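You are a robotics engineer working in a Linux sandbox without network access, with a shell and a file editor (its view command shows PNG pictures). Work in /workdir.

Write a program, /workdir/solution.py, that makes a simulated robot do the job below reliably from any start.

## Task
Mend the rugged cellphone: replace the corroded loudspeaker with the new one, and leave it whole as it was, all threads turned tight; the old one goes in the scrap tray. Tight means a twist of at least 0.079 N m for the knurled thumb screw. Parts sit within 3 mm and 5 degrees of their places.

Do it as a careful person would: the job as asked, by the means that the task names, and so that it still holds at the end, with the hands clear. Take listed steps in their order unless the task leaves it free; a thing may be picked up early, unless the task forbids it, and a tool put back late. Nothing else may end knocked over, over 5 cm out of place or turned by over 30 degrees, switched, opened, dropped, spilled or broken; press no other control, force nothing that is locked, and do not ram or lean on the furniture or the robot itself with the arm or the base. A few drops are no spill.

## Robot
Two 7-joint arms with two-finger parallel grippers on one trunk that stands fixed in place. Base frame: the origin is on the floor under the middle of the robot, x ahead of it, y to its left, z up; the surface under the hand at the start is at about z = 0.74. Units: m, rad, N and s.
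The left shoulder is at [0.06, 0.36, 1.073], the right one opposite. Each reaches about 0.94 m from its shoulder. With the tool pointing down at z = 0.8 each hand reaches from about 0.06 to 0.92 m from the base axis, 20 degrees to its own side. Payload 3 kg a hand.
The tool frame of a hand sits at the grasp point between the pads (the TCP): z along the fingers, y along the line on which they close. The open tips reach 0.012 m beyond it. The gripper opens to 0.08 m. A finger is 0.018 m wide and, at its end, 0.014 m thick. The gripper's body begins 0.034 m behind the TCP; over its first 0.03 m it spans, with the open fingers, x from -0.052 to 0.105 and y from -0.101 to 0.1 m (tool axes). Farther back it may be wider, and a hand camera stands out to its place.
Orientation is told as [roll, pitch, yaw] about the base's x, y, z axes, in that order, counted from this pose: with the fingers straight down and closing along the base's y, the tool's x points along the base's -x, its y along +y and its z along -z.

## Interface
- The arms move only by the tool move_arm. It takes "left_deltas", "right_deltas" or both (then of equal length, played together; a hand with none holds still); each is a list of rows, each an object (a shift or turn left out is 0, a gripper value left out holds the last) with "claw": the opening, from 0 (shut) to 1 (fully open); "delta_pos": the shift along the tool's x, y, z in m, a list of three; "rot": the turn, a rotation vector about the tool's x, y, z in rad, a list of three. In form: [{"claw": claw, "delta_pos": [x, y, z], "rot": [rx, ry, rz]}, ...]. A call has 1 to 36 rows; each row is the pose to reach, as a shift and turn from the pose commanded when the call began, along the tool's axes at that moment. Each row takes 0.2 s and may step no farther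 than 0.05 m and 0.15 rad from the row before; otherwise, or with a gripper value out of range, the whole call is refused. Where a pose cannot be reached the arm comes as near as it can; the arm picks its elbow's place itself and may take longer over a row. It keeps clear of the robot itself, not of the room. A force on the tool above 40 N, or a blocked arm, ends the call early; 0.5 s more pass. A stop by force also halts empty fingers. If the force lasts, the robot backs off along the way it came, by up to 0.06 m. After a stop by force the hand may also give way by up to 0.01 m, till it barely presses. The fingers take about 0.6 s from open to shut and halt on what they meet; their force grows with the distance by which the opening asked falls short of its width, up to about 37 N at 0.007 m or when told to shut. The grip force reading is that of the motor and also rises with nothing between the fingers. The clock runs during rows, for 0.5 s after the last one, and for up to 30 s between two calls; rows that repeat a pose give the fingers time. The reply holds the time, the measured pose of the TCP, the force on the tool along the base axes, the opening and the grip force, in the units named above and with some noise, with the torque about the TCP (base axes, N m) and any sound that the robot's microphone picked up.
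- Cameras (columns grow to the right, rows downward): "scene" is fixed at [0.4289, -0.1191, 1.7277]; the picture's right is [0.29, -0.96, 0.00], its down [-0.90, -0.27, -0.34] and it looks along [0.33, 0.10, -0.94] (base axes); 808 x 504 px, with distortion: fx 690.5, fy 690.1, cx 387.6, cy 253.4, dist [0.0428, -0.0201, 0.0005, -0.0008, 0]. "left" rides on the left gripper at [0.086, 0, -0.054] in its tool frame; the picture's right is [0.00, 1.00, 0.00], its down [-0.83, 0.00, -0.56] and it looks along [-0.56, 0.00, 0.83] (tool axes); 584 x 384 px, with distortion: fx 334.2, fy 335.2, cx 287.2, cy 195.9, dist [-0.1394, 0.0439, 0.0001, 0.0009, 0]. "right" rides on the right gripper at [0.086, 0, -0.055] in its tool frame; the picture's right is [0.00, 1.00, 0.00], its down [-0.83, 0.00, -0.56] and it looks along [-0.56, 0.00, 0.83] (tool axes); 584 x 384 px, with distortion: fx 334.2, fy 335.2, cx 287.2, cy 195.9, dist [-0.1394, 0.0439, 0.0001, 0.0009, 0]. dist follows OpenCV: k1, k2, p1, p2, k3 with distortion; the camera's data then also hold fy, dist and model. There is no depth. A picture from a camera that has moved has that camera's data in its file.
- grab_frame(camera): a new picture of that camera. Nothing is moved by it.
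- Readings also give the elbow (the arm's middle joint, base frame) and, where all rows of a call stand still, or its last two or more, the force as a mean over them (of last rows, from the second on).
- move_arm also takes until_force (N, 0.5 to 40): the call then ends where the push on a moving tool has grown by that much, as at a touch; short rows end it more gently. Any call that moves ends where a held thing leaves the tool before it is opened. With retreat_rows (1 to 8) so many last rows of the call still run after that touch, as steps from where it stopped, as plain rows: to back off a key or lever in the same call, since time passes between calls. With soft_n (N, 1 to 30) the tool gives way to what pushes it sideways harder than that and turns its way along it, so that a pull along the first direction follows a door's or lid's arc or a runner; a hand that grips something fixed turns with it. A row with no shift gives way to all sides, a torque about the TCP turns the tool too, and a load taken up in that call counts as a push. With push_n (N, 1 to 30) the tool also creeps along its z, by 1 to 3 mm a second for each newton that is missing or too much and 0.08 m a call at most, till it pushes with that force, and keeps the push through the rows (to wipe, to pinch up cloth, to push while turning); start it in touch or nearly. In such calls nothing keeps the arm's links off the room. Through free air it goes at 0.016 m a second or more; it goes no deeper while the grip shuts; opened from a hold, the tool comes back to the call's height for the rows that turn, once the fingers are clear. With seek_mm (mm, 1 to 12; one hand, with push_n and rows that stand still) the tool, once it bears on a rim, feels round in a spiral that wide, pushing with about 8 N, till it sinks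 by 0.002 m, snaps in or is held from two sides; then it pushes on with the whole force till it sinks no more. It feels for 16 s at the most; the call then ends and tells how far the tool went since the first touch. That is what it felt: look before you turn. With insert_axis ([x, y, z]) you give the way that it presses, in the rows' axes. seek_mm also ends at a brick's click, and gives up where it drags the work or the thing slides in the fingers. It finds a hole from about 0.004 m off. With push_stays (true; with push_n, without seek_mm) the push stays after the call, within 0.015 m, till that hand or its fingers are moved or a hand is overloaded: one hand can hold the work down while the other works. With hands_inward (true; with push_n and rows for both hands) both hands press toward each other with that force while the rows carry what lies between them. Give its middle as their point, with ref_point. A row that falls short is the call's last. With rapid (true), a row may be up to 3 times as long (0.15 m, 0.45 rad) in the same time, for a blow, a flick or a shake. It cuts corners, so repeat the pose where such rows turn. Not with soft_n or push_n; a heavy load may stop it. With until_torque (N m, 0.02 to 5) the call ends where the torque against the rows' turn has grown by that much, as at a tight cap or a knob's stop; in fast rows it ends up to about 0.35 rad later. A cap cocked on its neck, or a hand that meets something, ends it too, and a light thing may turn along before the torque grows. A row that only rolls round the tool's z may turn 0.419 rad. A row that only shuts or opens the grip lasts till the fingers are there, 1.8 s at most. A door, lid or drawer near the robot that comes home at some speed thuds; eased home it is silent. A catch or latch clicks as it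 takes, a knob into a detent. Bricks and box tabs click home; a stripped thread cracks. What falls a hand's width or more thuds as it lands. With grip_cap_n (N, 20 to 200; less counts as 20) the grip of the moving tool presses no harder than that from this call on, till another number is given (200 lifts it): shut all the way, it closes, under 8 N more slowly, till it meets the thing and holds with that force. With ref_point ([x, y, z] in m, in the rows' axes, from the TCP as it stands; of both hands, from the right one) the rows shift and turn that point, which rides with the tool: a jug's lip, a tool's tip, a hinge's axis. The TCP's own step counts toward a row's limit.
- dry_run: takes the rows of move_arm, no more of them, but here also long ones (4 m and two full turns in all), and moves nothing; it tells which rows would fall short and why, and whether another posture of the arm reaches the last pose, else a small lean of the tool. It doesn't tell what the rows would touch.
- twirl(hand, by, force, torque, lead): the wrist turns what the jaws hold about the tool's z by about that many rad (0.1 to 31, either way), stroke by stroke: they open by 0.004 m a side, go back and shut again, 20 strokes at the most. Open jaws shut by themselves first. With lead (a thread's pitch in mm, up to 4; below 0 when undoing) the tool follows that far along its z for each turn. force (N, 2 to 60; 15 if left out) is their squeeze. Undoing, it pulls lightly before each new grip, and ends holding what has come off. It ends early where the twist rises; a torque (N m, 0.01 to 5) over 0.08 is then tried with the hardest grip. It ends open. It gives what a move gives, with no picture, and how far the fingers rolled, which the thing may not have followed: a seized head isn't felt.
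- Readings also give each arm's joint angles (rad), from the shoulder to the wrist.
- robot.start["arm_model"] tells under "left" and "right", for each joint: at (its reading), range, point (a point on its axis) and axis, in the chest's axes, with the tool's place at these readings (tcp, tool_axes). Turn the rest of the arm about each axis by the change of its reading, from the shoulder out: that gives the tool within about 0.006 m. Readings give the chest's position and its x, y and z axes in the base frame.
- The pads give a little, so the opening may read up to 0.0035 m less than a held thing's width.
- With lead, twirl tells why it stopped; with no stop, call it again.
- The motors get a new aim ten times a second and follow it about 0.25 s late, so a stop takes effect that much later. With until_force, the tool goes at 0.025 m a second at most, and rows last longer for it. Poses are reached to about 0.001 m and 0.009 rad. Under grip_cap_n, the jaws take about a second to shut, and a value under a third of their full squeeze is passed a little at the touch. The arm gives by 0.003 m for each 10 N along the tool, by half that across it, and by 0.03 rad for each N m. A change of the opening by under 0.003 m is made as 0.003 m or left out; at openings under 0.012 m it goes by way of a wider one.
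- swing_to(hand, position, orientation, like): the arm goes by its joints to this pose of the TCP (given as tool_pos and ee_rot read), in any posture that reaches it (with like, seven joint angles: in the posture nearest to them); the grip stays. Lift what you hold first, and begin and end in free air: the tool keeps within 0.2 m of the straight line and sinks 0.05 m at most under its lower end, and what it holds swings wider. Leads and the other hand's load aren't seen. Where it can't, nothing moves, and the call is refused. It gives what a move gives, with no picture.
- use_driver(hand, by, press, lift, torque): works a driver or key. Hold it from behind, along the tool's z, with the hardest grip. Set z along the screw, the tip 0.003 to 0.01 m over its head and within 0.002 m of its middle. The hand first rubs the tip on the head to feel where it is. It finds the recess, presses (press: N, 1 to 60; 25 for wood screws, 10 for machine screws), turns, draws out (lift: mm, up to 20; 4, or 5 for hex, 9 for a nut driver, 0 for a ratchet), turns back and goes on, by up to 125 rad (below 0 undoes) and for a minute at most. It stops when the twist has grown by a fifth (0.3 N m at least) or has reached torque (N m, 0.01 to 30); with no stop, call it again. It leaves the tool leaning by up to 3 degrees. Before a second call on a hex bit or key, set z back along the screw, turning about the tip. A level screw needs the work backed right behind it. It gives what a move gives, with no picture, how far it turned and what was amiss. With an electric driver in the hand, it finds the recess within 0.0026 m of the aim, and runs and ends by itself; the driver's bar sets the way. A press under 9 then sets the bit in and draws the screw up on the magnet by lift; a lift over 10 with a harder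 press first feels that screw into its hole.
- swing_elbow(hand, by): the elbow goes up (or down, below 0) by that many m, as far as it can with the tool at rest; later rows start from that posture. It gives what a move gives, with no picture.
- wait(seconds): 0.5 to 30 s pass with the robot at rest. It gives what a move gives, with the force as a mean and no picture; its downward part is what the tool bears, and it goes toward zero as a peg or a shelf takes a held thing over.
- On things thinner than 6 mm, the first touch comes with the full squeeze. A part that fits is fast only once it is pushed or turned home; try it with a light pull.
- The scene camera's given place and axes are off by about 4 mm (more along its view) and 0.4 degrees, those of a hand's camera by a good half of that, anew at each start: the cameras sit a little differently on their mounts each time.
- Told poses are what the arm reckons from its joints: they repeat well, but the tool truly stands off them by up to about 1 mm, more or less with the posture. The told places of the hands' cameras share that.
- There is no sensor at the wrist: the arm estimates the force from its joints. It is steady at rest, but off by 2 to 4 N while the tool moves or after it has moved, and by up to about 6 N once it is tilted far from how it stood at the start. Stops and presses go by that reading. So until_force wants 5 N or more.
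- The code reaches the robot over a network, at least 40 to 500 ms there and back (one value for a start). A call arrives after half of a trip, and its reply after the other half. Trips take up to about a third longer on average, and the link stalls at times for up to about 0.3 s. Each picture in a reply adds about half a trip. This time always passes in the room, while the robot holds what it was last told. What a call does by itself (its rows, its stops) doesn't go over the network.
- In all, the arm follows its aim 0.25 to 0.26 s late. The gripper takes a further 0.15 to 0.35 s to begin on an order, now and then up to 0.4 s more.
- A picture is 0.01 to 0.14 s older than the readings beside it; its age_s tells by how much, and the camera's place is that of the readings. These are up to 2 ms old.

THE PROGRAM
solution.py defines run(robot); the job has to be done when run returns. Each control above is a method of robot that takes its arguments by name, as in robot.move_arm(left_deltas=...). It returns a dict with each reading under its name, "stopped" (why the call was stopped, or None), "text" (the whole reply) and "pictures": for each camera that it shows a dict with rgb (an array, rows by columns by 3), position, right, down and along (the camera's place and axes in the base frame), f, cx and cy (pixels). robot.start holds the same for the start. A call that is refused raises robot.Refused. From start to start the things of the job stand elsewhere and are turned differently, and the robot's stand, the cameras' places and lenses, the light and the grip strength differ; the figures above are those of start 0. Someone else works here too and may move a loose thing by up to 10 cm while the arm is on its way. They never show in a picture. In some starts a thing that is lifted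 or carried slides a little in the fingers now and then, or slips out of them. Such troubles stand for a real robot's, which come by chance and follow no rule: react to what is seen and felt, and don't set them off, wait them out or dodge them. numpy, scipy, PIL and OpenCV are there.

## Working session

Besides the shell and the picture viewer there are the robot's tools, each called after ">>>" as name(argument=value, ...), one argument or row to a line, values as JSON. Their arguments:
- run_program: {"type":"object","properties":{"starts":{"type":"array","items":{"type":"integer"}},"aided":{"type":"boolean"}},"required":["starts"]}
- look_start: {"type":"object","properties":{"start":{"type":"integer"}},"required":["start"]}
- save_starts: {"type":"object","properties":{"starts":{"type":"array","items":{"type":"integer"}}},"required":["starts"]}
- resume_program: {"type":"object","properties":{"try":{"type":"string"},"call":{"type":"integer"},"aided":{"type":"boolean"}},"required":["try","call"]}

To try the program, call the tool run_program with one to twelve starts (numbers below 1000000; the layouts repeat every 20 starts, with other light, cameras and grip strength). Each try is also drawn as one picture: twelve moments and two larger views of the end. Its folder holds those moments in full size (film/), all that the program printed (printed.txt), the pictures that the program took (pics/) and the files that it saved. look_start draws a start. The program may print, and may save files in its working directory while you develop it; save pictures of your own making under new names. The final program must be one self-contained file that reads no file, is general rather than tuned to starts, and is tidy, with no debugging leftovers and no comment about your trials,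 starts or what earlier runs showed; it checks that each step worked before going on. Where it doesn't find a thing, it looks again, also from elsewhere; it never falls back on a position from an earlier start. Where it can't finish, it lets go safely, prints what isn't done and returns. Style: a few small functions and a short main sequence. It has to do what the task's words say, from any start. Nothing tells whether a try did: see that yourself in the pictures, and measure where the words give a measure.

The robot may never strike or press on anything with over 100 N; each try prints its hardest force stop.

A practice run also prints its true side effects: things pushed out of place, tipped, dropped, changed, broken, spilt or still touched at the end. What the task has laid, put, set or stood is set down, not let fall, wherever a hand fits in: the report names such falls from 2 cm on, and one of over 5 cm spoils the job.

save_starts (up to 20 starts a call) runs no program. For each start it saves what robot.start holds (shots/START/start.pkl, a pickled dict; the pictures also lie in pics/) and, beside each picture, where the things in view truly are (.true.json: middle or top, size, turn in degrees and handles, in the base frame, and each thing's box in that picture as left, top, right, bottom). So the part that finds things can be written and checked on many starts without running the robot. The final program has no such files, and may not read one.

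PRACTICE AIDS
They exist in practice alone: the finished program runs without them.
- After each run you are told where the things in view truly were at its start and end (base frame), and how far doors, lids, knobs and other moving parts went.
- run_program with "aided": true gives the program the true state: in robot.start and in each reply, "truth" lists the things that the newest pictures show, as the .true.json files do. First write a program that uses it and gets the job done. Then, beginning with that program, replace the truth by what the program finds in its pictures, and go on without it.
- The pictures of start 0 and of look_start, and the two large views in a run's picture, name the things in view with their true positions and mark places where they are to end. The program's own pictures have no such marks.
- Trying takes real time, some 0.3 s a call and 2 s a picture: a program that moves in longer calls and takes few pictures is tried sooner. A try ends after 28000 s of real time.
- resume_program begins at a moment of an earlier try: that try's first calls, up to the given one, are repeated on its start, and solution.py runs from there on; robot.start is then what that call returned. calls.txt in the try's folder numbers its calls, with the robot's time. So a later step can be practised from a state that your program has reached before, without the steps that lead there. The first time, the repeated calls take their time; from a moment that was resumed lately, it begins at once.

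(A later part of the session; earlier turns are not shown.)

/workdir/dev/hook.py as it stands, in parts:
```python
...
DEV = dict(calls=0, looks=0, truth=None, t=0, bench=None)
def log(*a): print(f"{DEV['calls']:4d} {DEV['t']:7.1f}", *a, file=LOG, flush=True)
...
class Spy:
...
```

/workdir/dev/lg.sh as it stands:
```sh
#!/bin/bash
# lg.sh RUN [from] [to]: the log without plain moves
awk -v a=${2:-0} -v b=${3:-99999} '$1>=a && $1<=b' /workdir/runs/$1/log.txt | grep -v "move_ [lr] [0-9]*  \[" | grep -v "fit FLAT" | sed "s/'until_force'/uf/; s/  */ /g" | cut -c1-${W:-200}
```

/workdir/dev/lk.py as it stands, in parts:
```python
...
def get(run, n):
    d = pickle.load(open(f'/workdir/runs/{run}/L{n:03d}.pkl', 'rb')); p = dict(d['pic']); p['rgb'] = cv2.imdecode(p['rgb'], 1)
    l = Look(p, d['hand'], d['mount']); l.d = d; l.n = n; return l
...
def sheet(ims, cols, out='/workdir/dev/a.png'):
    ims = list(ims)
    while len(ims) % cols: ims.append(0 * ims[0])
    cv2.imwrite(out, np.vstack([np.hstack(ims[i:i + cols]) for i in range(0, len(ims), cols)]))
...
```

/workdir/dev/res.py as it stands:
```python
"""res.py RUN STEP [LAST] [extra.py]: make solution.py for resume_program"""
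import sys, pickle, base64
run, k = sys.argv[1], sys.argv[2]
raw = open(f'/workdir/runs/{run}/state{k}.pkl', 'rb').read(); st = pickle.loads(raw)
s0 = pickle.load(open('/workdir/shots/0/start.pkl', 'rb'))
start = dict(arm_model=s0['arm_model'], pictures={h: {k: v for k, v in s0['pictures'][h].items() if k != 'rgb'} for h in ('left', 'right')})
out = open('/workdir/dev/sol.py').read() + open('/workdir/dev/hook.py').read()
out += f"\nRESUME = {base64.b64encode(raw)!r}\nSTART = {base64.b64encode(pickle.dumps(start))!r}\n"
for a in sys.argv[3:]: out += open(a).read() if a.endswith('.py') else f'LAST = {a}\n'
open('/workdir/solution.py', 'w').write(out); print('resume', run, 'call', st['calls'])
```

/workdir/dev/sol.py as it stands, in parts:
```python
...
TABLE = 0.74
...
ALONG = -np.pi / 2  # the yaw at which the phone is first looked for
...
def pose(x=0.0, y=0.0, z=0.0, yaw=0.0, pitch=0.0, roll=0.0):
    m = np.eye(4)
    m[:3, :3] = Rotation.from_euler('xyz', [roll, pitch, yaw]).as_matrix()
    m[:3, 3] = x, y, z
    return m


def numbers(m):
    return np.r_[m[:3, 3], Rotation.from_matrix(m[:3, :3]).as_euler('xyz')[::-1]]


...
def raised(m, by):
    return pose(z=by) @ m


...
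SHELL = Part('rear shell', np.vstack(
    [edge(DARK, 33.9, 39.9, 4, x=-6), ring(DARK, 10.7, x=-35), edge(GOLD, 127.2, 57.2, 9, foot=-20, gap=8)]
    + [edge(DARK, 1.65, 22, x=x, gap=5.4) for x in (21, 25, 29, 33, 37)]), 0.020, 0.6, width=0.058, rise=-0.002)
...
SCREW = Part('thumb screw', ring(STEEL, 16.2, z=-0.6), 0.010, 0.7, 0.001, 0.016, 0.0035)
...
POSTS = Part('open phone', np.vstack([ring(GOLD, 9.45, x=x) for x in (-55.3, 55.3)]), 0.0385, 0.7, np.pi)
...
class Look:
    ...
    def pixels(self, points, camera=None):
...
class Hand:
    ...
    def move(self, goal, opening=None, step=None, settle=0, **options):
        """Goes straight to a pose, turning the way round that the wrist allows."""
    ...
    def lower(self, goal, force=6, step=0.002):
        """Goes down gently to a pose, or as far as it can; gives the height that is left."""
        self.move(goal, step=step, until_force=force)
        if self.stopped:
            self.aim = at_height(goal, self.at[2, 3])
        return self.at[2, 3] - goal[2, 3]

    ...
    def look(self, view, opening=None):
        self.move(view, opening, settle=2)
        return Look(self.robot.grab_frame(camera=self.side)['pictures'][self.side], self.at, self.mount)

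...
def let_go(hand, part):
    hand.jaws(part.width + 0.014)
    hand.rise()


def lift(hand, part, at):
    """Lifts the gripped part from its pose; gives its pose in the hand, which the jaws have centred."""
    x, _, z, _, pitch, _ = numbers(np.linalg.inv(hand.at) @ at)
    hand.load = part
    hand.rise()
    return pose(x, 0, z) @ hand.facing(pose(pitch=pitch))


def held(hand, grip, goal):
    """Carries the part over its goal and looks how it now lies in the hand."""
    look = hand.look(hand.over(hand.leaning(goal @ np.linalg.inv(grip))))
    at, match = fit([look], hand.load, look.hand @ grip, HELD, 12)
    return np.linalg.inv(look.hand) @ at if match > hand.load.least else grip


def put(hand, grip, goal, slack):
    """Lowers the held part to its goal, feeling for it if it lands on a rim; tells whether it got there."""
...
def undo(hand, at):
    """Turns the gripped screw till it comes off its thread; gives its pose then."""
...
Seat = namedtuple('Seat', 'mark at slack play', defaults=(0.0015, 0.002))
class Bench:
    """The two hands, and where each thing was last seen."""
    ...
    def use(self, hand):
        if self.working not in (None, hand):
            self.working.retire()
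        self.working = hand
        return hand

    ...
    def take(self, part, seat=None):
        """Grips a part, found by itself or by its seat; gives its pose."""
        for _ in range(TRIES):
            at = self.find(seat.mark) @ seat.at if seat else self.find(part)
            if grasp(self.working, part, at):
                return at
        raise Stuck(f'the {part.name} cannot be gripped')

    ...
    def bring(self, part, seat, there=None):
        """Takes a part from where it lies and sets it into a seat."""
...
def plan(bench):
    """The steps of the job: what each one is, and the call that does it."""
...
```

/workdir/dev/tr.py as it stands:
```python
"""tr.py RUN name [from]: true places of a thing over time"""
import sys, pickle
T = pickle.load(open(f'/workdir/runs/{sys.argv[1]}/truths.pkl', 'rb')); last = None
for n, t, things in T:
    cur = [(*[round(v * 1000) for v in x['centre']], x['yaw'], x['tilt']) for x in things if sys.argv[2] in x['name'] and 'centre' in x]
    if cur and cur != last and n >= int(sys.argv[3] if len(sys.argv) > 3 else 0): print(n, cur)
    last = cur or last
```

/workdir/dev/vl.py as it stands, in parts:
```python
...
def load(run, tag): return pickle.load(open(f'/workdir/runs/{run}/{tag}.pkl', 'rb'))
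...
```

```bash
cd /workdir; grep -n "=== step" runs/026_start11/log.txt | tr '\n' ' '; echo; W=190 bash dev/lg.sh 026_start11 175 295
```

```text
1:   0     0.0 === step 0 find the things 33:  43    67.7 === step 1 take out the upper screw 62:  69   285.4 === step 2 take out the lower screw 90:  94   505.4 === step 3 take off the rear shell 113: 115   539.6 === step 4 take off the battery 136: 136   574.4 === step 5 take off the inner frame 159: 157   609.6 === step 6 scrap the old loudspeaker 185: 180   648.1 === step 7 fit the new loudspeaker 234: 225   723.4 === step 8 put back the inner frame 260: 248   756.5 === step 9 put back the battery 286: 271   788.1 === step 10 put back the rear shell 
 176 645.1 move_ r 8 {uf: 20} [ 689.3 -180.1 806.9 -0.1 1.8 0.0] F [-0.6 0.7 0.6] Tz -0.1 w 0.0418 g 0.0 
 180 648.1 fit LOOSE corroded loudspeaker [54, 55] [ 687.6 -180.3 751.2 179.6 0.7 -0.4] 0.93 step [-0.1 -0.0 -0.2 -0.4 0.7 0.2] true [688, -180, 747, 179.0, 0]
 180 648.1 === step 7 fit the new loudspeaker
 186 657.6 fit LOOSE new loudspeaker [57, 58] [ 847.0 -166.4 759.2 -123.7 0.1 -0.1] 1.0 step [-0.3 -0.1 -0.3 -0.1 0.1 0.1] true [847, -166, 755, -124.0, 0]
 188 663.9 move_ r 20 {uf: 8} [ 847.2 -166.5 768.3 56.4 -4.2 -3.9] F [-0.3 -2.1 -0.2] Tz 0.13 w 0.0418 g 0.0 
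 190 668.0 move_ r 8 {uf: 20} [ 847.2 -166.3 811.0 56.4 -4.1 -3.9] F [1.0 0.2 0.7] Tz -0.1 w 0.0267 g 39.1 
 192 671.1 fit HELD new loudspeaker [59] [674.0 -59.6 801.8 -90.1 -2.0 -0.0] 0.54 step [-1.0 0.0 -0.5 -0.0 -2.0 0.1] true [674, -61, 799, -90.0, 9]
 192 671.1 put new loudspeaker grip [ -0.5 0.0 -9.3 180.0 4.2 0.0] goal [673.8 -60.4 747.0 -90.1 0.0 0.0]
 194 677.9 move_ r 25 {uf: 6} [673.8 -59.2 759.1 89.8 4.1 0.0] F [ 0.6 -1.3 2.2] Tz -0.13 w 0.0267 g 38.4 
 195 679.0 move_ r 4 {uf: 6} [673.8 -59.3 758.4 89.8 4.1 0.0] F [ 0.5 -0.3 2.2] Tz -0.16 w 0.0267 g 38.5 STOP 
 195 679.0 put done True dz 2.2 true [673, -61, 746, -90.0, 9]
 197 682.7 move_ r 9 {uf: 20} [673.2 -59.8 807.3 89.8 4.1 0.0] F [ 1.3 0.1 -1.3] Tz -0.18 w 0.0418 g 0.0 
 201 685.8 fit LOOSE new loudspeaker [60, 61] [673.4 -61.7 747.4 -90.7 -0.3 0.1] 1.0 step [-0.1 0.0 0.2 0.0 -0.3 -0.5] true [673, -61, 743, -90.0, 0]
 206 694.8 fit LOOSE new loudspeaker [62, 63] [673.1 -61.5 747.6 -91.0 1.5 -0.7] 1.0 step [-1.1 -0.5 1.7 -0.7 1.5 -0.6] true [673, -61, 743, -90.0, 0]
 208 701.6 move_ l 25 {uf: 8} [673.1 -62.3 757.9 -90.6 -0.2 -0.2] F [-0.6 1.3 1.6] Tz 0.02 w 0.0418 g 0.1 
 209 702.4 move_ l 1 {uf: 8} [672.9 -62.4 756.0 -90.6 -0.1 -0.2] F [-0.5 1.6 1.1] Tz 0.01 w 0.0418 g 0.1 
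 211 706.9 move_ l 10 {uf: 20} [673.0 -61.7 811.0 -90.6 0.2 0.1] F [-1.7 1.6 -2.1] Tz 0.0 w 0.0267 g 39.2 
 215 710.9 fit LOOSE speaker pocket [64, 65] [757.5 33.1 760.8 -89.9 0.1 0.4] 0.94 step [ 0.5 0.2 -0.5 0.4 0.1 0.2] true [758, 60, 766, -90.0, 0]
 217 712.3 fit HELD new loudspeaker [66] [757.7 32.3 801.7 -90.1 -0.5 0.1] 1.0 step [ 0.5 -0.2 0.3 -0.0 -0.4 0.0] true [758, 33, 798, -90.0, 0]
 217 712.3 put new loudspeaker grip [ 0.4 -0.2 -9.3 0.0 -0.6 -0.0] goal [757.5 33.2 768.0 -90.0 0.0 0.0]
 219 717.4 move_ l 18 {uf: 6} [757.4 33.0 777.4 -90.1 0.4 -0.2] F [-0.7 0.9 2.3] Tz 0.05 w 0.0267 g 39.3 STOP 
 219 717.4 put done True dz 0.1 true [758, 33, 765, -90.0, 0]
 221 720.4 move_ l 6 {uf: 20} [757.4 33.4 807.8 -90.1 0.4 -0.2] F [ 1.0 2.8 -3.9] Tz -0.07 w 0.0418 g 0.2 
 225 723.4 fit LOOSE new loudspeaker [67, 68] [757.2 33.3 768.9 -90.4 1.3 -0.3] 1.0 step [-0.8 -0.4 0.9 -0.3 1.3 -0.6] true [758, 33, 764, -90.0, 0]
 225 723.4 === step 8 put back the inner frame
 229 726.7 fit LOOSE open phone [69, 70] [757.7 59.9 779.2 -90.1 0.6 -0.4] 1.0 step [-0.5 -0.4 0.8 -0.4 0.6 0.1] true [758, 60, 766, -90.0, 0]
 233 730.5 fit LOOSE inner frame [71, 72] [670.2 191.6 741.6 -90.3 -0.3 -0.1] 0.84 step [ 0.3 0.2 -0.5 -0.1 -0.3 -0.1] true [670, 192, 743, -90.0, 0]
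 235 737.8 move_ l 25 {uf: 8} [669.6 192.0 758.6 -90.2 0.0 0.1] F [1.7 1.3 1.4] Tz 0.02 w 0.0607 g 0.1 
 236 739.0 move_ l 3 {uf: 8} [669.5 192.0 752.5 -90.2 0.0 0.1] F [1.2 2.1 2.5] Tz 0.0 w 0.0607 g 0.1 
 238 743.5 move_ l 10 {uf: 20} [669.8 191.8 808.1 -90.2 -0.3 -0.1] F [0.2 3.2 0.8] Tz 0.09 w 0.0457 g 38.4 
 240 746.1 fit HELD inner frame [73] [756.9 58.6 797.3 -90.4 -0.2 -0.0] 0.86 step [ 0.8 -0.2 0.1 0.1 -0.2 -0.2] true [757, 59, 798, -90.0, 0]
 240 746.1 put inner frame grip [ 0.5 -0.2 -10.4 -0.2 0.1 0.1] goal [757.7 59.6 770.4 -90.1 0.0 -0.0]
 242 750.7 move_ l 15 {uf: 6} [757.4 59.7 780.6 -90.2 -0.3 -0.1] F [-1.0 1.5 2.2] Tz 0.02 w 0.0457 g 38.9 STOP 
 242 750.7 put done True dz -0.2 true [758, 59, 771, -90.0, 0]
 244 753.5 move_ l 5 {uf: 20} [757.9 60.5 807.4 -90.2 -0.3 -0.1] F [-1.3 1.0 -0.5] Tz 0.0 w 0.0607 g 0.1 
 248 756.5 fit LOOSE inner frame [74, 75] [757.3 59.0 770.8 -90.3 0.0 0.1] 0.82 step [ 0.5 0.2 -0.2 0.1 0.0 0.0] true [758, 59, 771, -90.0, 0]
 248 756.5 === step 9 put back the battery
 252 759.8 fit LOOSE inner frame [76, 77] [757.4 58.9 770.6 -90.3 -0.0 0.2] 0.87 step [ 0.3 0.1 -0.3 0.2 -0.0 -0.0] true [758, 59, 771, -90.0, 0]
 256 763.4 fit LOOSE battery [78, 79] [758.6 207.9 747.4 -90.3 -0.2 0.2] 1.0 step [ 0.3 0.2 -0.4 0.2 -0.2 -0.0] true [759, 208, 744, -90.0, 0]
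 258 770.2 move_ l 25 {uf: 8} [758.4 208.3 757.5 -90.2 0.0 -0.1] F [-0.6 2.0 2.0] Tz 0.08 w 0.0517 g 0.0 
 259 771.2 move_ l 2 {uf: 8} [758.7 208.2 754.2 -90.2 0.0 -0.1] F [-0.8 2.0 1.5] Tz 0.05 w 0.0517 g 0.1 
 261 775.5 move_ l 10 {uf: 20} [758.7 207.7 807.9 -90.2 0.0 -0.1] F [ 1.1 3.8 -1.7] Tz -0.03 w 0.0367 g 39.0 
 263 778.1 fit HELD battery [80] [756.8 58.7 801.8 -90.7 -0.3 0.2] 1.0 step [ 0.6 -0.1 -0.5 0.1 -0.1 -0.1] true [757, 59, 798, -91.0, 0]
 263 778.1 put battery grip [ 0.4 -0.1 -6.6 -0.1 -0.1 0.1] goal [757.5 59.8 778.4 -90.3 -0.0 0.0]
 265 782.4 move_ l 13 {uf: 6} [758.6 60.1 784.6 -90.1 0.1 -0.2] F [-0.4 2.6 1.0] Tz 0.05 w 0.0367 g 39.1 STOP 
 265 782.4 put done True dz -0.4 true [759, 60, 774, -90.0, 0]
 267 785.1 move_ l 4 {uf: 20} [757.5 59.9 806.9 -90.1 0.1 -0.2] F [ 0.3 2.0 -0.9] Tz -0.02 w 0.0517 g 0.0 
 271 788.1 fit LOOSE battery [81, 82] [757.9 59.9 778.1 -90.3 -0.0 0.0] 1.0 step [ 0.3 0.1 -0.1 0.0 -0.0 -0.0] true [758, 60, 775, -90.0, 0]
 271 788.1 === step 10 put back the rear shell
 275 791.3 fit LOOSE open phone [83, 84] [757.9 59.4 778.5 -90.1 0.2 0.1] 1.0 step [-0.1 -0.2 0.5 0.1 0.2 0.1] true [758, 60, 766, -90.0, 0]
 279 795.1 fit LOOSE rear shell [85, 86] [633.9 60.6 760.5 -90.5 0.3 -0.2] 0.99 step [-0.3 -0.3 0.5 -0.2 0.3 0.1] true [634, 60, 750, -91.0, 0]
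 281 801.9 move_ l 25 {uf: 8} [634.2 59.7 758.5 -90.6 0.1 0.0] F [-0.2 1.4 0.5] Tz 0.05 w 0.0717 g 0.2 
 283 806.4 move_ l 10 {uf: 20} [633.2 59.9 812.8 -90.6 0.1 0.0] F [ 0.5 -0.2 -2.0] Tz -0.04 w 0.0568 g 37.8 
 285 808.7 fit HELD rear shell [87] [760.1 60.2 814.8 -90.3 -0.3 0.1] 0.17 step [-1.3 3.0 0.3 0.0 0.0 -0.1] true [757, 59, 794, -90.0, 0]
 285 808.7 put rear shell grip [-0.4 0.0 1.7 0.0 -0.1 0.0] goal [757.9 59.3 781.0 -90.1 0.0 0.0]
 287 813.0 move_ l 18 {uf: 6} [758.2 58.8 790.3 -90.1 0.1 -0.1] F [0.7 2.0 0.7] Tz -0.04 w 0.0568 g 38.2 STOP 
 288 818.6 move_ l 3 {'push_n': 8, 'seek_mm': 3} [757.2 59.2 790.5 -90.2 0.1 0.6] F [0.9 1.8 0.3] Tz 0.04 w 0.0568 g 37.6 STOP ['the left tool went since the first touch: [-0.0014, 0.0002, 0
 288 818.6 put done False dz 11.2 true [757, 59, 772, -90.0, 1]
 289 820.1 move_ l 4 {uf: 20} [756.6 59.2 813.3 -90.2 0.1 0.6] F [0.6 2.8 0.0] Tz 0.04 w 0.0568 g 37.6 
 291 821.3 fit HELD rear shell [88] [760.9 58.8 814.9 -90.3 2.0 -0.0] 0.19 step [ 0.1 3.0 0.0 0.1 2.1 -0.1] true [758, 59, 794, -90.0, 0]
 291 821.3 put rear shell grip [-0.4 0.0 1.7 0.0 -0.1 0.0] goal [757.9 59.3 781.0 -90.1 0.0 0.0]
 293 825.5 move_ l 18 {uf: 6} [757.8 59.2 790.3 -90.2 0.0 0.0] F [1.5 1.3 3.2] Tz -0.04 w 0.0568 g 38.1 STOP 
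 294 830.6 move_ l 3 {'push_n': 8, 'seek_mm': 3} [757.0 59.6 790.5 -90.1 0.0 1.0] F [ 1.1 -0.4 2.2] Tz -0.07 w 0.0568 g 37.7 STOP ['the left tool went since the first touch: [-0.0014, 0.0005
 294 830.6 put done False dz 11.2 true [757, 60, 772, -90.0, 1]
 295 832.1 move_ l 4 {uf: 20} [756.7 59.7 813.0 -90.1 0.0 0.9] F [-1.8 -0.2 -1.0] Tz -0.01 w 0.0568 g 37.2 
```

```bash
cd /workdir; W=210 bash dev/lg.sh 026_start49 266 295; python dev/tr.py 026_start49 shell 270; python dev/tr.py 026_start49 rugged 270; python dev/tr.py 026_start49 battery 240
```

```text
 267 787.1 move_ l 19 {uf: 6} [608.6 59.4 779.1 -90.3 0.1 0.2] F [-1.2 0.4 -0.3] Tz 0.14 w 0.0571 g 32.0 STOP 
 267 787.1 put done True dz 0.3 true [608, 59, 771, -90.0, 0]
 269 790.0 move_ l 5 {uf: 20} [608.2 59.8 807.7 -90.3 0.1 0.2] F [-1.4 0.2 -0.9] Tz 0.02 w 0.0721 g 0.1 
 273 792.9 fit LOOSE rear shell [82, 83] [611.7 60.2 783.1 -90.2 0.4 -4.1] 0.99 step [ 0.2 1.2 -0.1 -4.1 0.4 -0.2] true [611, 60, 772, -90.0, 4]
 293 828.5 end; cpu 12.049479288
241 [(608, 204, 799, -90.0, 0)]
242 [(607, 60, 798, -90.0, 0)]
244 [(607, 60, 795, -90.0, 0)]
245 [(608, 59, 774, -90.0, 0)]
246 [(608, 59, 775, -90.0, 0)]
268 [(609, 59, 775, -90.0, 0)]
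```

```bash
cd /workdir; awk '$1>=258 && $1<=274' runs/026_start49/log.txt | sed "s/'until_force'/uf/; s/  */ /g" | cut -c1-200; python - <<'E'
import pickle
T = pickle.load(open('/workdir/runs/026_start49/truths.pkl','rb'))
for n,t,th in T:
    if 262<=n<=273: print(n, [(x['name'][-8:], [round(v*1000) for v in x['centre']], x['yaw'], x['tilt']) for x in th if 'centre' in x and ('shell' in x['name'] or 'rugged' in x['name'])])
E
python dev/lk.py 026_start49 78 81 82 83
```

```text
 258 768.4 move_ l 4 [483.6 60.5 807.0 -90.3 0.1 -0.1] F [-0.8 0.3 1.2] Tz 0.0 w 0.0799 g 0.1 
 259 768.4 fit LOOSE rear shell [79, 80] [484.0 61.0 760.1 -90.3 0.2 -0.4] 0.96 step [-0.4 -0.1 0.3 -0.4 0.2 0.0] true [484, 61, 750, -90.0, 0]
 259 768.4 fit FLAT rear shell [79, 80] [484.0 60.9 760.0 -90.3 0.0 -0.0] 0.95 step [ 0.1 -0.0 0.0 -0.0 0.0 -0.0] true [484, 61, 750, -90.0, 0]
 260 769.5 move_ l 2 [483.6 60.4 807.1 -90.3 0.1 -0.1] F [-0.8 0.2 1.2] Tz 0.01 w 0.0717 g 0.1 
 261 775.1 move_ l 25 {uf: 8} [484.3 60.6 757.9 -90.3 0.1 -0.1] F [-0.2 1.5 -0.1] Tz 0.13 w 0.0717 g 0.1 
 262 776.8 move_ l 1 [484.4 60.9 758.1 -90.3 0.0 0.4] F [ 0.3 1.5 -0.8] Tz 0.1 w 0.0571 g 32.0 
 263 779.5 move_ l 10 {uf: 20} [483.8 60.5 813.4 -90.3 0.0 0.4] F [-2.0 1.0 -0.4] Tz -0.14 w 0.0571 g 31.9 
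 264 781.9 move_ l 9 [608.6 60.2 813.6 -90.3 -0.4 0.1] F [-1.8 0.1 -0.9] Tz 0.06 w 0.0571 g 32.2 
 265 781.9 fit HELD rear shell [81] [608.6 60.2 815.8 -90.4 -0.6 -0.2] 0.92 step [-0.0 0.0 0.3 -0.3 -0.2 -0.1] true [608, 60, 806, -90.0, 1]
 265 781.9 put rear shell grip [ 0.0 0.0 2.2 -0.1 -0.2 -0.3] goal [608.2 59.6 781.0 -90.4 -0.0 0.0]
 266 782.8 move_ l 1 [608.3 59.5 811.4 -90.3 0.1 0.2] F [-1.4 0.2 -0.5] Tz 0.05 w 0.0571 g 31.7 
 267 787.1 move_ l 19 {uf: 6} [608.6 59.4 779.1 -90.3 0.1 0.2] F [-1.2 0.4 -0.3] Tz 0.14 w 0.0571 g 32.0 STOP 
 267 787.1 put done True dz 0.3 true [608, 59, 771, -90.0, 0]
 268 788.2 move_ l 1 [608.5 59.4 779.1 -90.3 0.1 0.2] F [-0.9 0.2 -0.2] Tz 0.11 w 0.0721 g 0.0 
 269 790.0 move_ l 5 {uf: 20} [608.2 59.8 807.7 -90.3 0.1 0.2] F [-1.4 0.2 -0.9] Tz 0.02 w 0.0721 g 0.1 
 270 791.3 move_ l 4 [567.7 60.4 845.8 -90.3 0.1 0.2] F [-1.3 0.3 -0.2] Tz 0.06 w 0.0799 g 0.1 
 272 792.9 move_ l 4 [610.5 60.3 828.5 -89.8 -0.3 0.0] F [-1.7 1.0 -0.8] Tz 0.03 w 0.0799 g 0.0 
 273 792.9 fit LOOSE rear shell [82, 83] [611.7 60.2 783.1 -90.2 0.4 -4.1] 0.99 step [ 0.2 1.2 -0.1 -4.1 0.4 -0.2] true [611, 60, 772, -90.0, 4]
 274 794.4 move_ l 4 [568.1 59.9 843.6 -90.3 0.2 0.1] F [-1.2 0.7 -0.8] Tz -0.02 w 0.0799 g 0.0 
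262 [('ar shell', [485, 61, 750], -90.0, 0), ('ellphone', [608, 60, 766], -90.0, 0)]
263 [('ar shell', [484, 60, 806], -90.0, 0), ('ellphone', [608, 60, 766], -90.0, 0)]
264 [('ar shell', [609, 60, 806], -90.0, 1), ('ellphone', [608, 60, 766], -90.0, 0)]
265 [('ar shell', [608, 60, 806], -90.0, 1), ('ellphone', [608, 60, 766], -90.0, 0)]
266 [('ar shell', [609, 59, 803], -90.0, 0), ('ellphone', [608, 60, 766], -90.0, 0)]
267 [('ar shell', [608, 59, 771], -90.0, 0), ('ellphone', [608, 60, 766], -90.0, 0)]
268 [('ar shell', [611, 60, 772], -90.0, 4), ('ellphone', [608, 60, 766], -90.0, 0)]
269 [('ar shell', [611, 60, 772], -90.0, 4), ('ellphone', [608, 60, 766], -90.0, 0)]
270 [('ar shell', [611, 60, 772], -90.0, 4), ('ellphone', [608, 60, 766], -90.0, 0)]
271 [('ar shell', [611, 60, 772], -90.0, 4), ('ellphone', [608, 60, 766], -90.0, 0)]
272 [('ar shell', [611, 60, 772], -90.0, 4), ('ellphone', [608, 60, 766], -90.0, 0)]
273 [('ar shell', [611, 60, 772], -90.0, 4), ('ellphone', [608, 60, 766], -90.0, 0)]
```

View /workdir/dev/a.png

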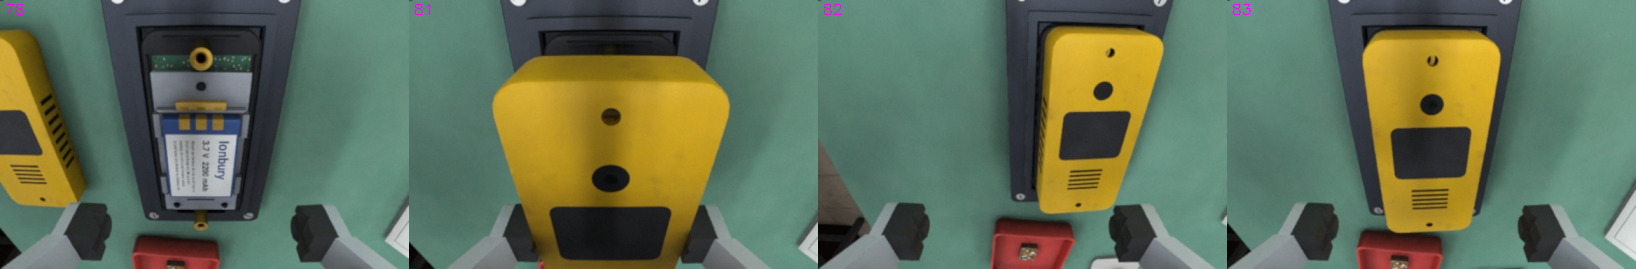

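```bash
cd /workdir; cat > dev/t9.py <<'E'
from lk import *
import glob
for name in ('loudspeaker', 'screw', 'shell', 'battery', 'frame'):
    print(name)
    for d in sorted(glob.glob('/workdir/runs/025_start*')):
        for k, x in enumerate(pickle.load(open(d + '/drops.pkl', 'rb'))):
            if name in x['part']: print('  ', d[-2:], k, x['part'][:3], np.round(x['lost'][:3, 3] * 1000).astype(int), x['true'], end=' |')
    print()
ims = []
for d in sorted(glob.glob('/workdir/runs/025_start*')):
    for k, x in enumerate(pickle.load(open(d + '/drops.pkl', 'rb'))):
        if 'loudsp' in x['part'] and x['true'] and x['true'][4] > 5:
            l = get(d.split('/')[-1], x['looks'][0]); c = l.pixels(np.array(x['true'][:3]) / 1000.); s = 200 / 90
            im = cv2.warpAffine(l.lens['rgb'], np.array([[s, 0, 100 - s * c[0]], [0, s, 100 - s * c[1]]]), (200, 200), flags=cv2.INTER_CUBIC)[:, :, ::-1].copy()
            cv2.putText(im, f"{d[-2:]} {x['part'][:3]} {x['true'][4]}", (4, 14), 0, 0.5, (255, 0, 255), 1); ims.append(im)
for run, n, p in (('026_start54', 56, (518, 31, 743)), ('026_start59', 55, (649, -32, 754))):
    best = min((get(run, m) for m in range(n - 3, n + 8)), key=lambda l: np.linalg.norm(l.pixels(np.array(p) / 1000.) - [290, 150]) + 1000 * l.camera[2, 3])
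    c = best.pixels(np.array(p) / 1000.); s = 200 / 130
    ims.append(cv2.warpAffine(best.lens['rgb'], np.array([[s, 0, 100 - s * c[0]], [0, s, 100 - s * c[1]]]), (200, 200), flags=cv2.INTER_CUBIC)[:, :, ::-1].copy())
sheet(ims, 7)
E
cd dev; python t9.py
```

```text
loudspeaker
   60 5 cor [689 -66 816] [732, -10, 767, -114.0, 2] |   60 6 new [ 741 -126  820] [773, -174, 747, -46.0, 19] |   61 5 cor [581 -58 831] [584, -56, 754, 11.0, 90] |   61 6 new [623  64 829] [643, 3, 743, 102.0, 180] |   63 5 cor [515  10 831] [538, 24, 747, -95.0, 180] |   63 6 new [602  22 822] [617, -26, 743, -95.0, 0] |   64 5 cor [544 -78 830] [558, -44, 743, -25.0, 0] |   64 6 new [630  11 821] [669, -33, 748, -103.0, 0] |   65 5 cor [ 600 -185  828] [591, -75, 748, -95.0, 163] |   65 6 new [620  15 828] [624, -27, 755, -88.0, 0] |   67 5 cor [485 -42 829] [511, 9, 743, -73.0, 0] |   67 6 new [518 -50 821] [536, -150, 748, 150.0, 180] |   76 5 cor [634 -29 818] [607, 48, 757, 179.0, 150] |   76 6 new [618  32 831] [606, 5, 753, 136.0, 42] |   78 5 cor [673   0 828] [693, 27, 747, 45.0, 0] |   78 6 new [576  45 810] [572, 45, 743, -91.0, 0] |
screw
   60 0 thu [753 148 808] [734, 111, 749, -35.0, 0] |   60 1 thu [770 155 809] [739, 140, 748, -97.0, 90] |   61 0 thu [681 208 809] [670, 186, 761, -2.0, 0] |   61 1 thu [706 209 808] [670, 186, 761, -2.0, 0] |   62 0 thu [578 103 808] [558, 86, 760, 152.0, 93] |   62 1 thu [578  19 810] [558, 86, 760, 152.0, 93] |   63 0 thu [658 303 808] [642, 275, 749, -31.0, 0] |   63 1 thu [637 195 808] [626, 167, 790, -28.0, 180] |   64 0 thu [654 250 809] [639, 224, 749, -31.0, 3] |   64 1 thu [682 293 809] [670, 250, 748, -23.0, 90] |   65 0 thu [682 158 809] [719, 166, 746, -131.0, 57] |   65 1 thu [740 260 809] [729, 255, 751, -170.0, 90] |   66 0 thu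 [656 249 808] [643, 239, 748, -176.0, 90] |   66 1 thu [656 207 808] [643, 239, 748, -176.0, 90] |   67 0 thu [639 311 809] [668, 295, 749, -54.0, 180] |   67 1 thu [617 243 808] [602, 192, 761, -52.0, 0] |   75 0 thu [731 395 809] [717, 374, 747, 108.0, 43] |   75 1 thu [706 306 808] [717, 374, 747, 108.0, 43] |   76 0 thu [696 182 809] [684, 157, 749, -21.0, 0] |   76 1 thu [709 168 808] [684, 157, 749, -21.0, 0] |   77 0 thu [651 242 808] [635, 215, 749, -28.0, 0] |   77 1 thu [689 310 808] [678, 317, 751, -106.0, 90] |   78 0 thu [746 284 808] [732, 277, 748, 12.0, 90] |   78 1 thu [790 359 808] [852, 353, 748, -15.0, 90] |
shell
   60 2 rea [585   9 813] [595, 7, 750, -91.0, 0] |   61 2 rea [552 109 813] [541, 109, 750, -76.0, 180] |   62 2 rea [448   9 813] [499, 3, 769, -90.0, 25] |   63 2 rea [484 160 814] [516, 161, 750, -90.0, 0] |   64 2 rea [502 110 813] [498, 109, 750, -89.0, 180] |   65 2 rea [534  60 813] [534, 60, 750, -90.0, 0] |   66 2 rea [502 109 813] [489, 117, 750, -105.0, 180] |   67 2 rea [434 110 813] [470, 110, 750, -91.0, 0] |   75 2 rea [552 210 813] [528, 209, 750, -90.0, 180] |   76 2 rea [570  59 813] [568, 63, 750, -88.0, 0] |   77 2 rea [502 110 813] [547, 108, 759, -89.0, 20] |   78 2 rea [584 160 814] [625, 160, 750, -90.0, 0] |
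battery
   60 3 bat [664  72 809] [694, 30, 779, -96.0, 0] |   61 3 bat [658 184 809] [657, 117, 777, -90.0, 5] |   63 3 bat [591 303 809] [593, 261, 752, -90.0, 18] |   64 3 bat [597 202 809] [600, 214, 752, -84.0, 16] |   65 3 bat [658 204 809] [658, 206, 744, -90.0, 0] |   66 3 bat [599 199 809] [604, 145, 781, -90.0, 11] |   67 3 bat [558 258 809] [557, 254, 744, -90.0, 0] |   75 3 bat [641 337 808] [643, 298, 757, -131.0, 23] |   76 3 bat [651 171 809] [644, 150, 756, -122.0, 22] |   78 3 bat [664 303 809] [670, 285, 744, -90.0, 0] |
frame
   60 4 inn [616 137 807] [640, 101, 754, -87.0, 13] |   61 4 inn [659 261 808] [658, 215, 762, -88.0, 24] |   63 4 inn [533 262 808] [565, 217, 767, -89.0, 8] |   64 4 inn [536 212 808] [546, 165, 751, -88.0, 18] |   65 4 inn [571 192 807] [576, 184, 743, -90.0, 0] |   67 4 inn [475 246 808] [491, 217, 754, -90.0, 13] |   75 4 inn [614 277 807] [652, 217, 777, -90.0, 7] |   76 4 inn [605 144 807] [618, 95, 764, -87.0, 29] |   78 4 inn [598 273 808] [632, 238, 761, -92.0, 12] |
```

View /workdir/dev/a.png

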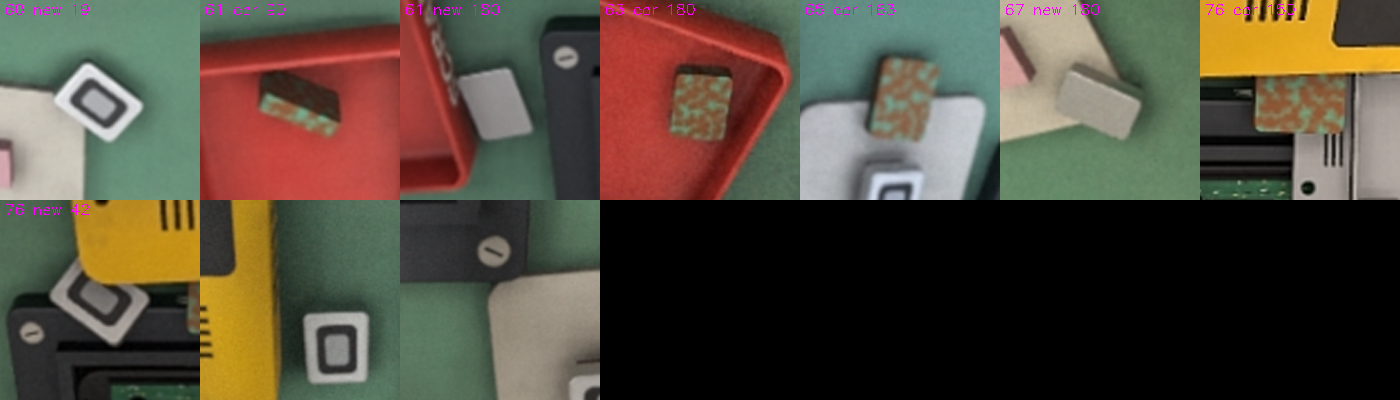

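```bash
cd /workdir; awk '$1>=43 && $1<=125' runs/025_start62/log.txt | grep -v "fit FLAT" | sed "s/'until_force'/uf/; s/  */ /g" | grep -E "twirl|DROP|step [0-9]|STOP|fit" | cut -c1-230; python dev/tr.py 025_start62 screw 43 | cut -c1-150 | head -20
```

```text
 43 83.2 === step 1 take out the upper screw
 48 93.0 fit LOOSE rear shell [21, 22] [557.8 9.5 780.9 -90.2 -0.2 -0.3] 0.9 step [ 0.1 0.2 -0.1 -0.3 -0.2 -0.1] true [558, 10, 771, -90.0, 0]
 52 165.8 twirl l 0 {'by': -31, 'force': 20, 'lead': -0.8} [556.9 64.7 796.3 109.8 -0.2 0.1] F [0.6 1.0 0.3] Tz -0.14 w 0.0249 g 0.1 ['fingers rolled: -14.486', 'strokes: 6']
 54 242.1 twirl l 0 {'by': -31, 'force': 20, 'lead': -0.8} [557.1 64.5 795.6 100.4 -0.2 0.6] F [ 1.1 0.0 -0.3] Tz 0.06 w 0.0252 g 0.1 ['fingers rolled: -15.533', 'strokes: 6']
 56 301.4 twirl l 0 {'by': -31, 'force': 20, 'lead': -0.8} [556.7 64.6 800.8 100.5 -0.1 0.1] F [ 0.3 -0.7 -1.0] Tz 0.01 w 0.0151 g 18.8 STOP ['fingers rolled: -12.566', 'strokes: 5', 'stopped: it has come off its thread and is sti
 60 307.6 DROPPED thumb screw hand [578.3 102.8 808.2 73.8 -0.1 -0.1] true [558, 86, 760, 152.0, 93]
 73 333.7 === step 2 take out the lower screw
 77 339.3 fit LOOSE rear shell [29, 30] [557.3 9.7 780.9 -90.1 -0.2 -0.3] 0.93 step [-0.2 0.1 -0.2 -0.3 -0.2 -0.1] true [558, 10, 771, -90.0, 0]
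 81 407.9 twirl l 0 {'by': -31, 'force': 20, 'lead': -0.8} [557.4 -43.8 799.2 90.3 0.0 0.5] F [ 0.8 -1.1 -3.3] Tz 0.19 w 0.0148 g 17.7 STOP ['fingers rolled: -14.137', 'strokes: 6', 'stopped: it has come off its thread and is stil
 84 412.1 move_ l 16 [577.5 18.8 810.1 67.4 0.0 0.2] F [-0.2 0.0 -0.5] Tz -0.13 w 0.0 g 0.1 STOP ['stopped in row 4 (left hand): the held thing left the tool; the commanded pose is now the measured one']
 85 414.1 DROPPED thumb screw hand [577.5 18.9 810.1 67.4 0.0 0.2] true [558, 86, 760, 152.0, 93]
 98 439.8 === step 3 take off the rear shell
 104 452.7 fit LOOSE rear shell [38, 39] [558.1 1.2 782.7 -88.8 -0.0 1.1] 0.57 step [ 0.2 -0.2 -0.1 1.1 -0.1 -0.4] true [558, 1, 775, -90.0, 3]
 110 464.7 fit LOOSE rear shell [41, 42] [557.4 1.6 784.9 -89.9 -3.3 -0.6] 0.96 step [-0.4 0.1 -0.1 -0.6 -3.3 -1.1] true [558, 1, 775, -90.0, 3]
 116 478.4 DROPPED rear shell hand [448.4 9.1 813.2 -90.0 -0.7 -0.2] true [499, 3, 769, -90.0, 25]
 123 491.2 === step 4 take off the battery
52 [(558, 65, 784, 17.0, 0), (558, -45, 782, -90.0, 0), (638, 210, 746, -90.0, 0)]
54 [(558, 65, 786, -179.0, 0), (558, -45, 782, -90.0, 0), (638, 210, 746, -90.0, 0)]
56 [(557, 65, 792, 179.0, 0), (558, -45, 782, -90.0, 0), (638, 210, 746, -90.0, 0)]
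58 [(558, 65, 799, 179.0, 0), (558, -45, 782, -90.0, 0), (638, 210, 746, -90.0, 0)]
59 [(558, 86, 760, 152.0, 93), (558, -45, 782, -90.0, 0), (638, 210, 746, -90.0, 0)]
81 [(558, 86, 760, 152.0, 93), (558, -44, 789, -5.0, 2), (638, 210, 746, -90.0, 0)]
83 [(558, 86, 760, 152.0, 93), (557, -45, 799, -6.0, 6), (638, 210, 746, -90.0, 0)]
84 [(558, 86, 760, 152.0, 93), (558, -53, 791, -26.0, 3), (638, 210, 746, -90.0, 0)]
114 [(558, 86, 760, 152.0, 93), (558, -53, 820, -26.0, 6), (638, 210, 746, -90.0, 0)]
115 [(558, 86, 760, 152.0, 93), (494, -52, 781, -29.0, 25), (638, 210, 746, -90.0, 0)]
136 [(558, 86, 760, 152.0, 93), (494, -52, 781, -29.0, 25)]
138 [(558, 86, 760, 152.0, 93), (494, -52, 781, -29.0, 25), (638, 210, 746, -90.0, 0)]
```

```bash
cd /workdir; grep -n "FAIL\|put done False" runs/022_start48/log.txt | head -3; n=$(grep "put done False" runs/022_start48/log.txt | head -1 | awk '{print $1}'); awk -v n=$n '$1>=n-4 && $1<=n+2' runs/022_start48/log.txt | sed "s/'until_force'/uf/; s/  */ /g" | cut -c1-330; python dev/tr.py 022_start48 "thumb screw" $((n-4)) | head -6
```

```text
394: 366  1073.3 put done False dz -2.1 true [608, 5, 787, -101.0, 0]
 362 1053.0 move_ l 7 {uf: 6} [615.0 5.0 802.4 -0.6 -0.2 -0.1] F [ 1.1 -1.3 -1.0] Tz -0.1 w 0.0149 g 30.2 STOP 
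 363 1054.0 move_ l 2 {uf: 20} [614.5 5.1 808.2 -0.6 -0.2 -0.1] F [ 0.9 -0.6 -1.1] Tz -0.35 w 0.0149 g 30.0 
 363 1054.0 put thumb screw grip [ 0.1 0.0 -3.4 0.0 0.3 0.0] goal [607.3 5.1 796.0 -0.6 0.0 0.0]
 364 1054.7 move_ l 1 [606.5 5.2 805.4 -0.6 -0.2 -0.2] F [2.3 0.2 0.6] Tz -0.1 w 0.0149 g 29.8 
 365 1056.2 move_ l 6 {uf: 6} [606.4 5.1 802.2 -0.6 -0.2 -0.1] F [0.6 1.2 2.2] Tz 0.08 w 0.0149 g 30.5 STOP 
 366 1073.3 move_ l 3 {'push_n': 8, 'seek_mm': 3} [608.0 5.1 797.3 -1.0 -0.3 -0.6] F [-5.6 -5.3 8.8] Tz -0.02 w 0.0149 g 30.2 ['the left tool went since the first touch: [0.0015, 0.0001, -0.0048]']
 366 1073.3 put done False dz -2.1 true [608, 5, 787, -101.0, 0]
 367 1074.3 move_ l 2 {uf: 20} [609.0 6.6 802.4 -0.8 0.0 -0.7] F [-0.7 -3.8 -2.2] Tz -0.25 w 0.0149 g 30.0 
 368 1078.1 move_ l 16 [570.5 55.4 852.9 -90.7 -0.8 0.6] F [ -1.8 -15.8 16.8] Tz -0.31 w 0.0148 g 29.5 
362 [(608, 115, 782, -137.0, 0), (615, 5, 790, -100.0, 4)]
363 [(608, 115, 782, -137.0, 0), (614, 5, 796, -100.0, 4)]
364 [(608, 115, 782, -137.0, 0), (606, 6, 794, -100.0, 4)]
365 [(608, 115, 782, -137.0, 0), (606, 5, 790, -100.0, 4)]
366 [(608, 115, 782, -137.0, 0), (608, 5, 787, -101.0, 0)]
367 [(609, 116, 783, -137.0, 3), (609, 6, 791, -101.0, 2)]
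```

```bash
cd /workdir; cat > dev/x3.py <<'E'
def tl(tag, *names):
    log(tag, [(x['name'][-7:], [round(v * 1000, 1) for v in x['centre']], x['yaw'], x['tilt']) for x in DEV['truth'] if 'centre' in x and any(n in x['name'] for n in names)])
def run(robot):
    robot = Spy(robot); bench = Bench(robot); plan(bench)
    hand = bench.use(bench.hands[0])
    try:
        for way in (1, -1):
            at = bench.take(SCREW, Seat(SHELL, pose(-0.055 * way, 0, 0.010, -ALONG)))
            undo(hand, at); tl('off', 'thumb screw')
            here = pose(*at[:2, 3], hand.at[2, 3], numbers(hand.at)[3])
            hand.move(here, settle=1)
            hand.lower(raised(here, -0.008), step=0.001); tl('down', 'thumb screw')
            let_go(hand, SCREW); tl('free', 'thumb screw')
        at = bench.take(SHELL); grip = lift(hand, SHELL, at); tl('lifted', 'thumb screw', 'shell', 'rugged')
        hand.look(hand.aim)
        goal = pose(at[0, 3] - 0.125, at[1, 3], TABLE + 0.02, ALONG)
        grip = held(hand, grip, goal); put(hand, grip, goal, 0.003); let_go(hand, SHELL); tl('aside', 'thumb screw', 'shell', 'rugged')
        bench.seen[SHELL.name] = goal
        bench.bring(SHELL, Seat(POSTS, pose(z=0.0025))); tl('back', 'thumb screw', 'shell', 'rugged')
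    except Exception: log(traceback.format_exc())
    pickle.dump(TRUTHS, open('truths.pkl', 'wb'))
E
python dev/res.py 026_start55 1 dev/x3.py
```

```text
resume 026_start55 call 43
```

>>> resume_program(
  try="026_start55",
  call=43,
  aided=true,
)

```text
start 55: the program ran to its end; ended at 553 s after 76 calls; force stops 0; side effects: none; picture: runs/027_start55/film.png
truly, at the start (base frame, m): new loudspeaker middle [0.72, 0.048, 0.755], turned -85.0 degrees; yellow rear shell middle [0.658, 0.21, 0.771], turned -90.0 degrees; knurled thumb screw middle [0.658, 0.265, 0.782], turned -90.0 degrees; knurled thumb screw middle [0.658, 0.155, 0.782], turned -90.0 degrees; scrap tray top [0.613, 0.042, 0.744], turned -98.0 degrees; scrap tray middle [0.613, 0.042, 0.751], turned -98.0 degrees; spare part rest middle [0.72, 0.048, 0.746], turned -85.0 degrees; screw stand middle [0.738, 0.41, 0.746], turned -90.0 degrees; rugged cellphone middle [0.658, 0.21, 0.766], turned -90.0 degrees
truly, at the end (base frame, m): new loudspeaker middle [0.72, 0.048, 0.755], turned -85.0 degrees; yellow rear shell middle [0.658, 0.213, 0.775], turned -90.0 degrees; knurled thumb screw middle [0.658, 0.267, 0.793], turned 22.0 degrees; knurled thumb screw middle [0.658, 0.157, 0.787], turned 9.0 degrees; scrap tray top [0.613, 0.042, 0.744], turned -98.0 degrees; rugged cellphone middle [0.658, 0.213, 0.769], turned -90.0 degrees; spare part rest middle [0.72, 0.048, 0.746], turned -85.0 degrees; scrap tray middle [0.613, 0.042, 0.751], turned -98.0 degrees; screw stand middle [0.738, 0.41, 0.746], turned -90.0 degrees; leaflet middle [0.917, 0.252, 0.873], turned -78.0 degrees; module board middle [0.653, -0.575, 0.746], turned -90.0 degrees
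```

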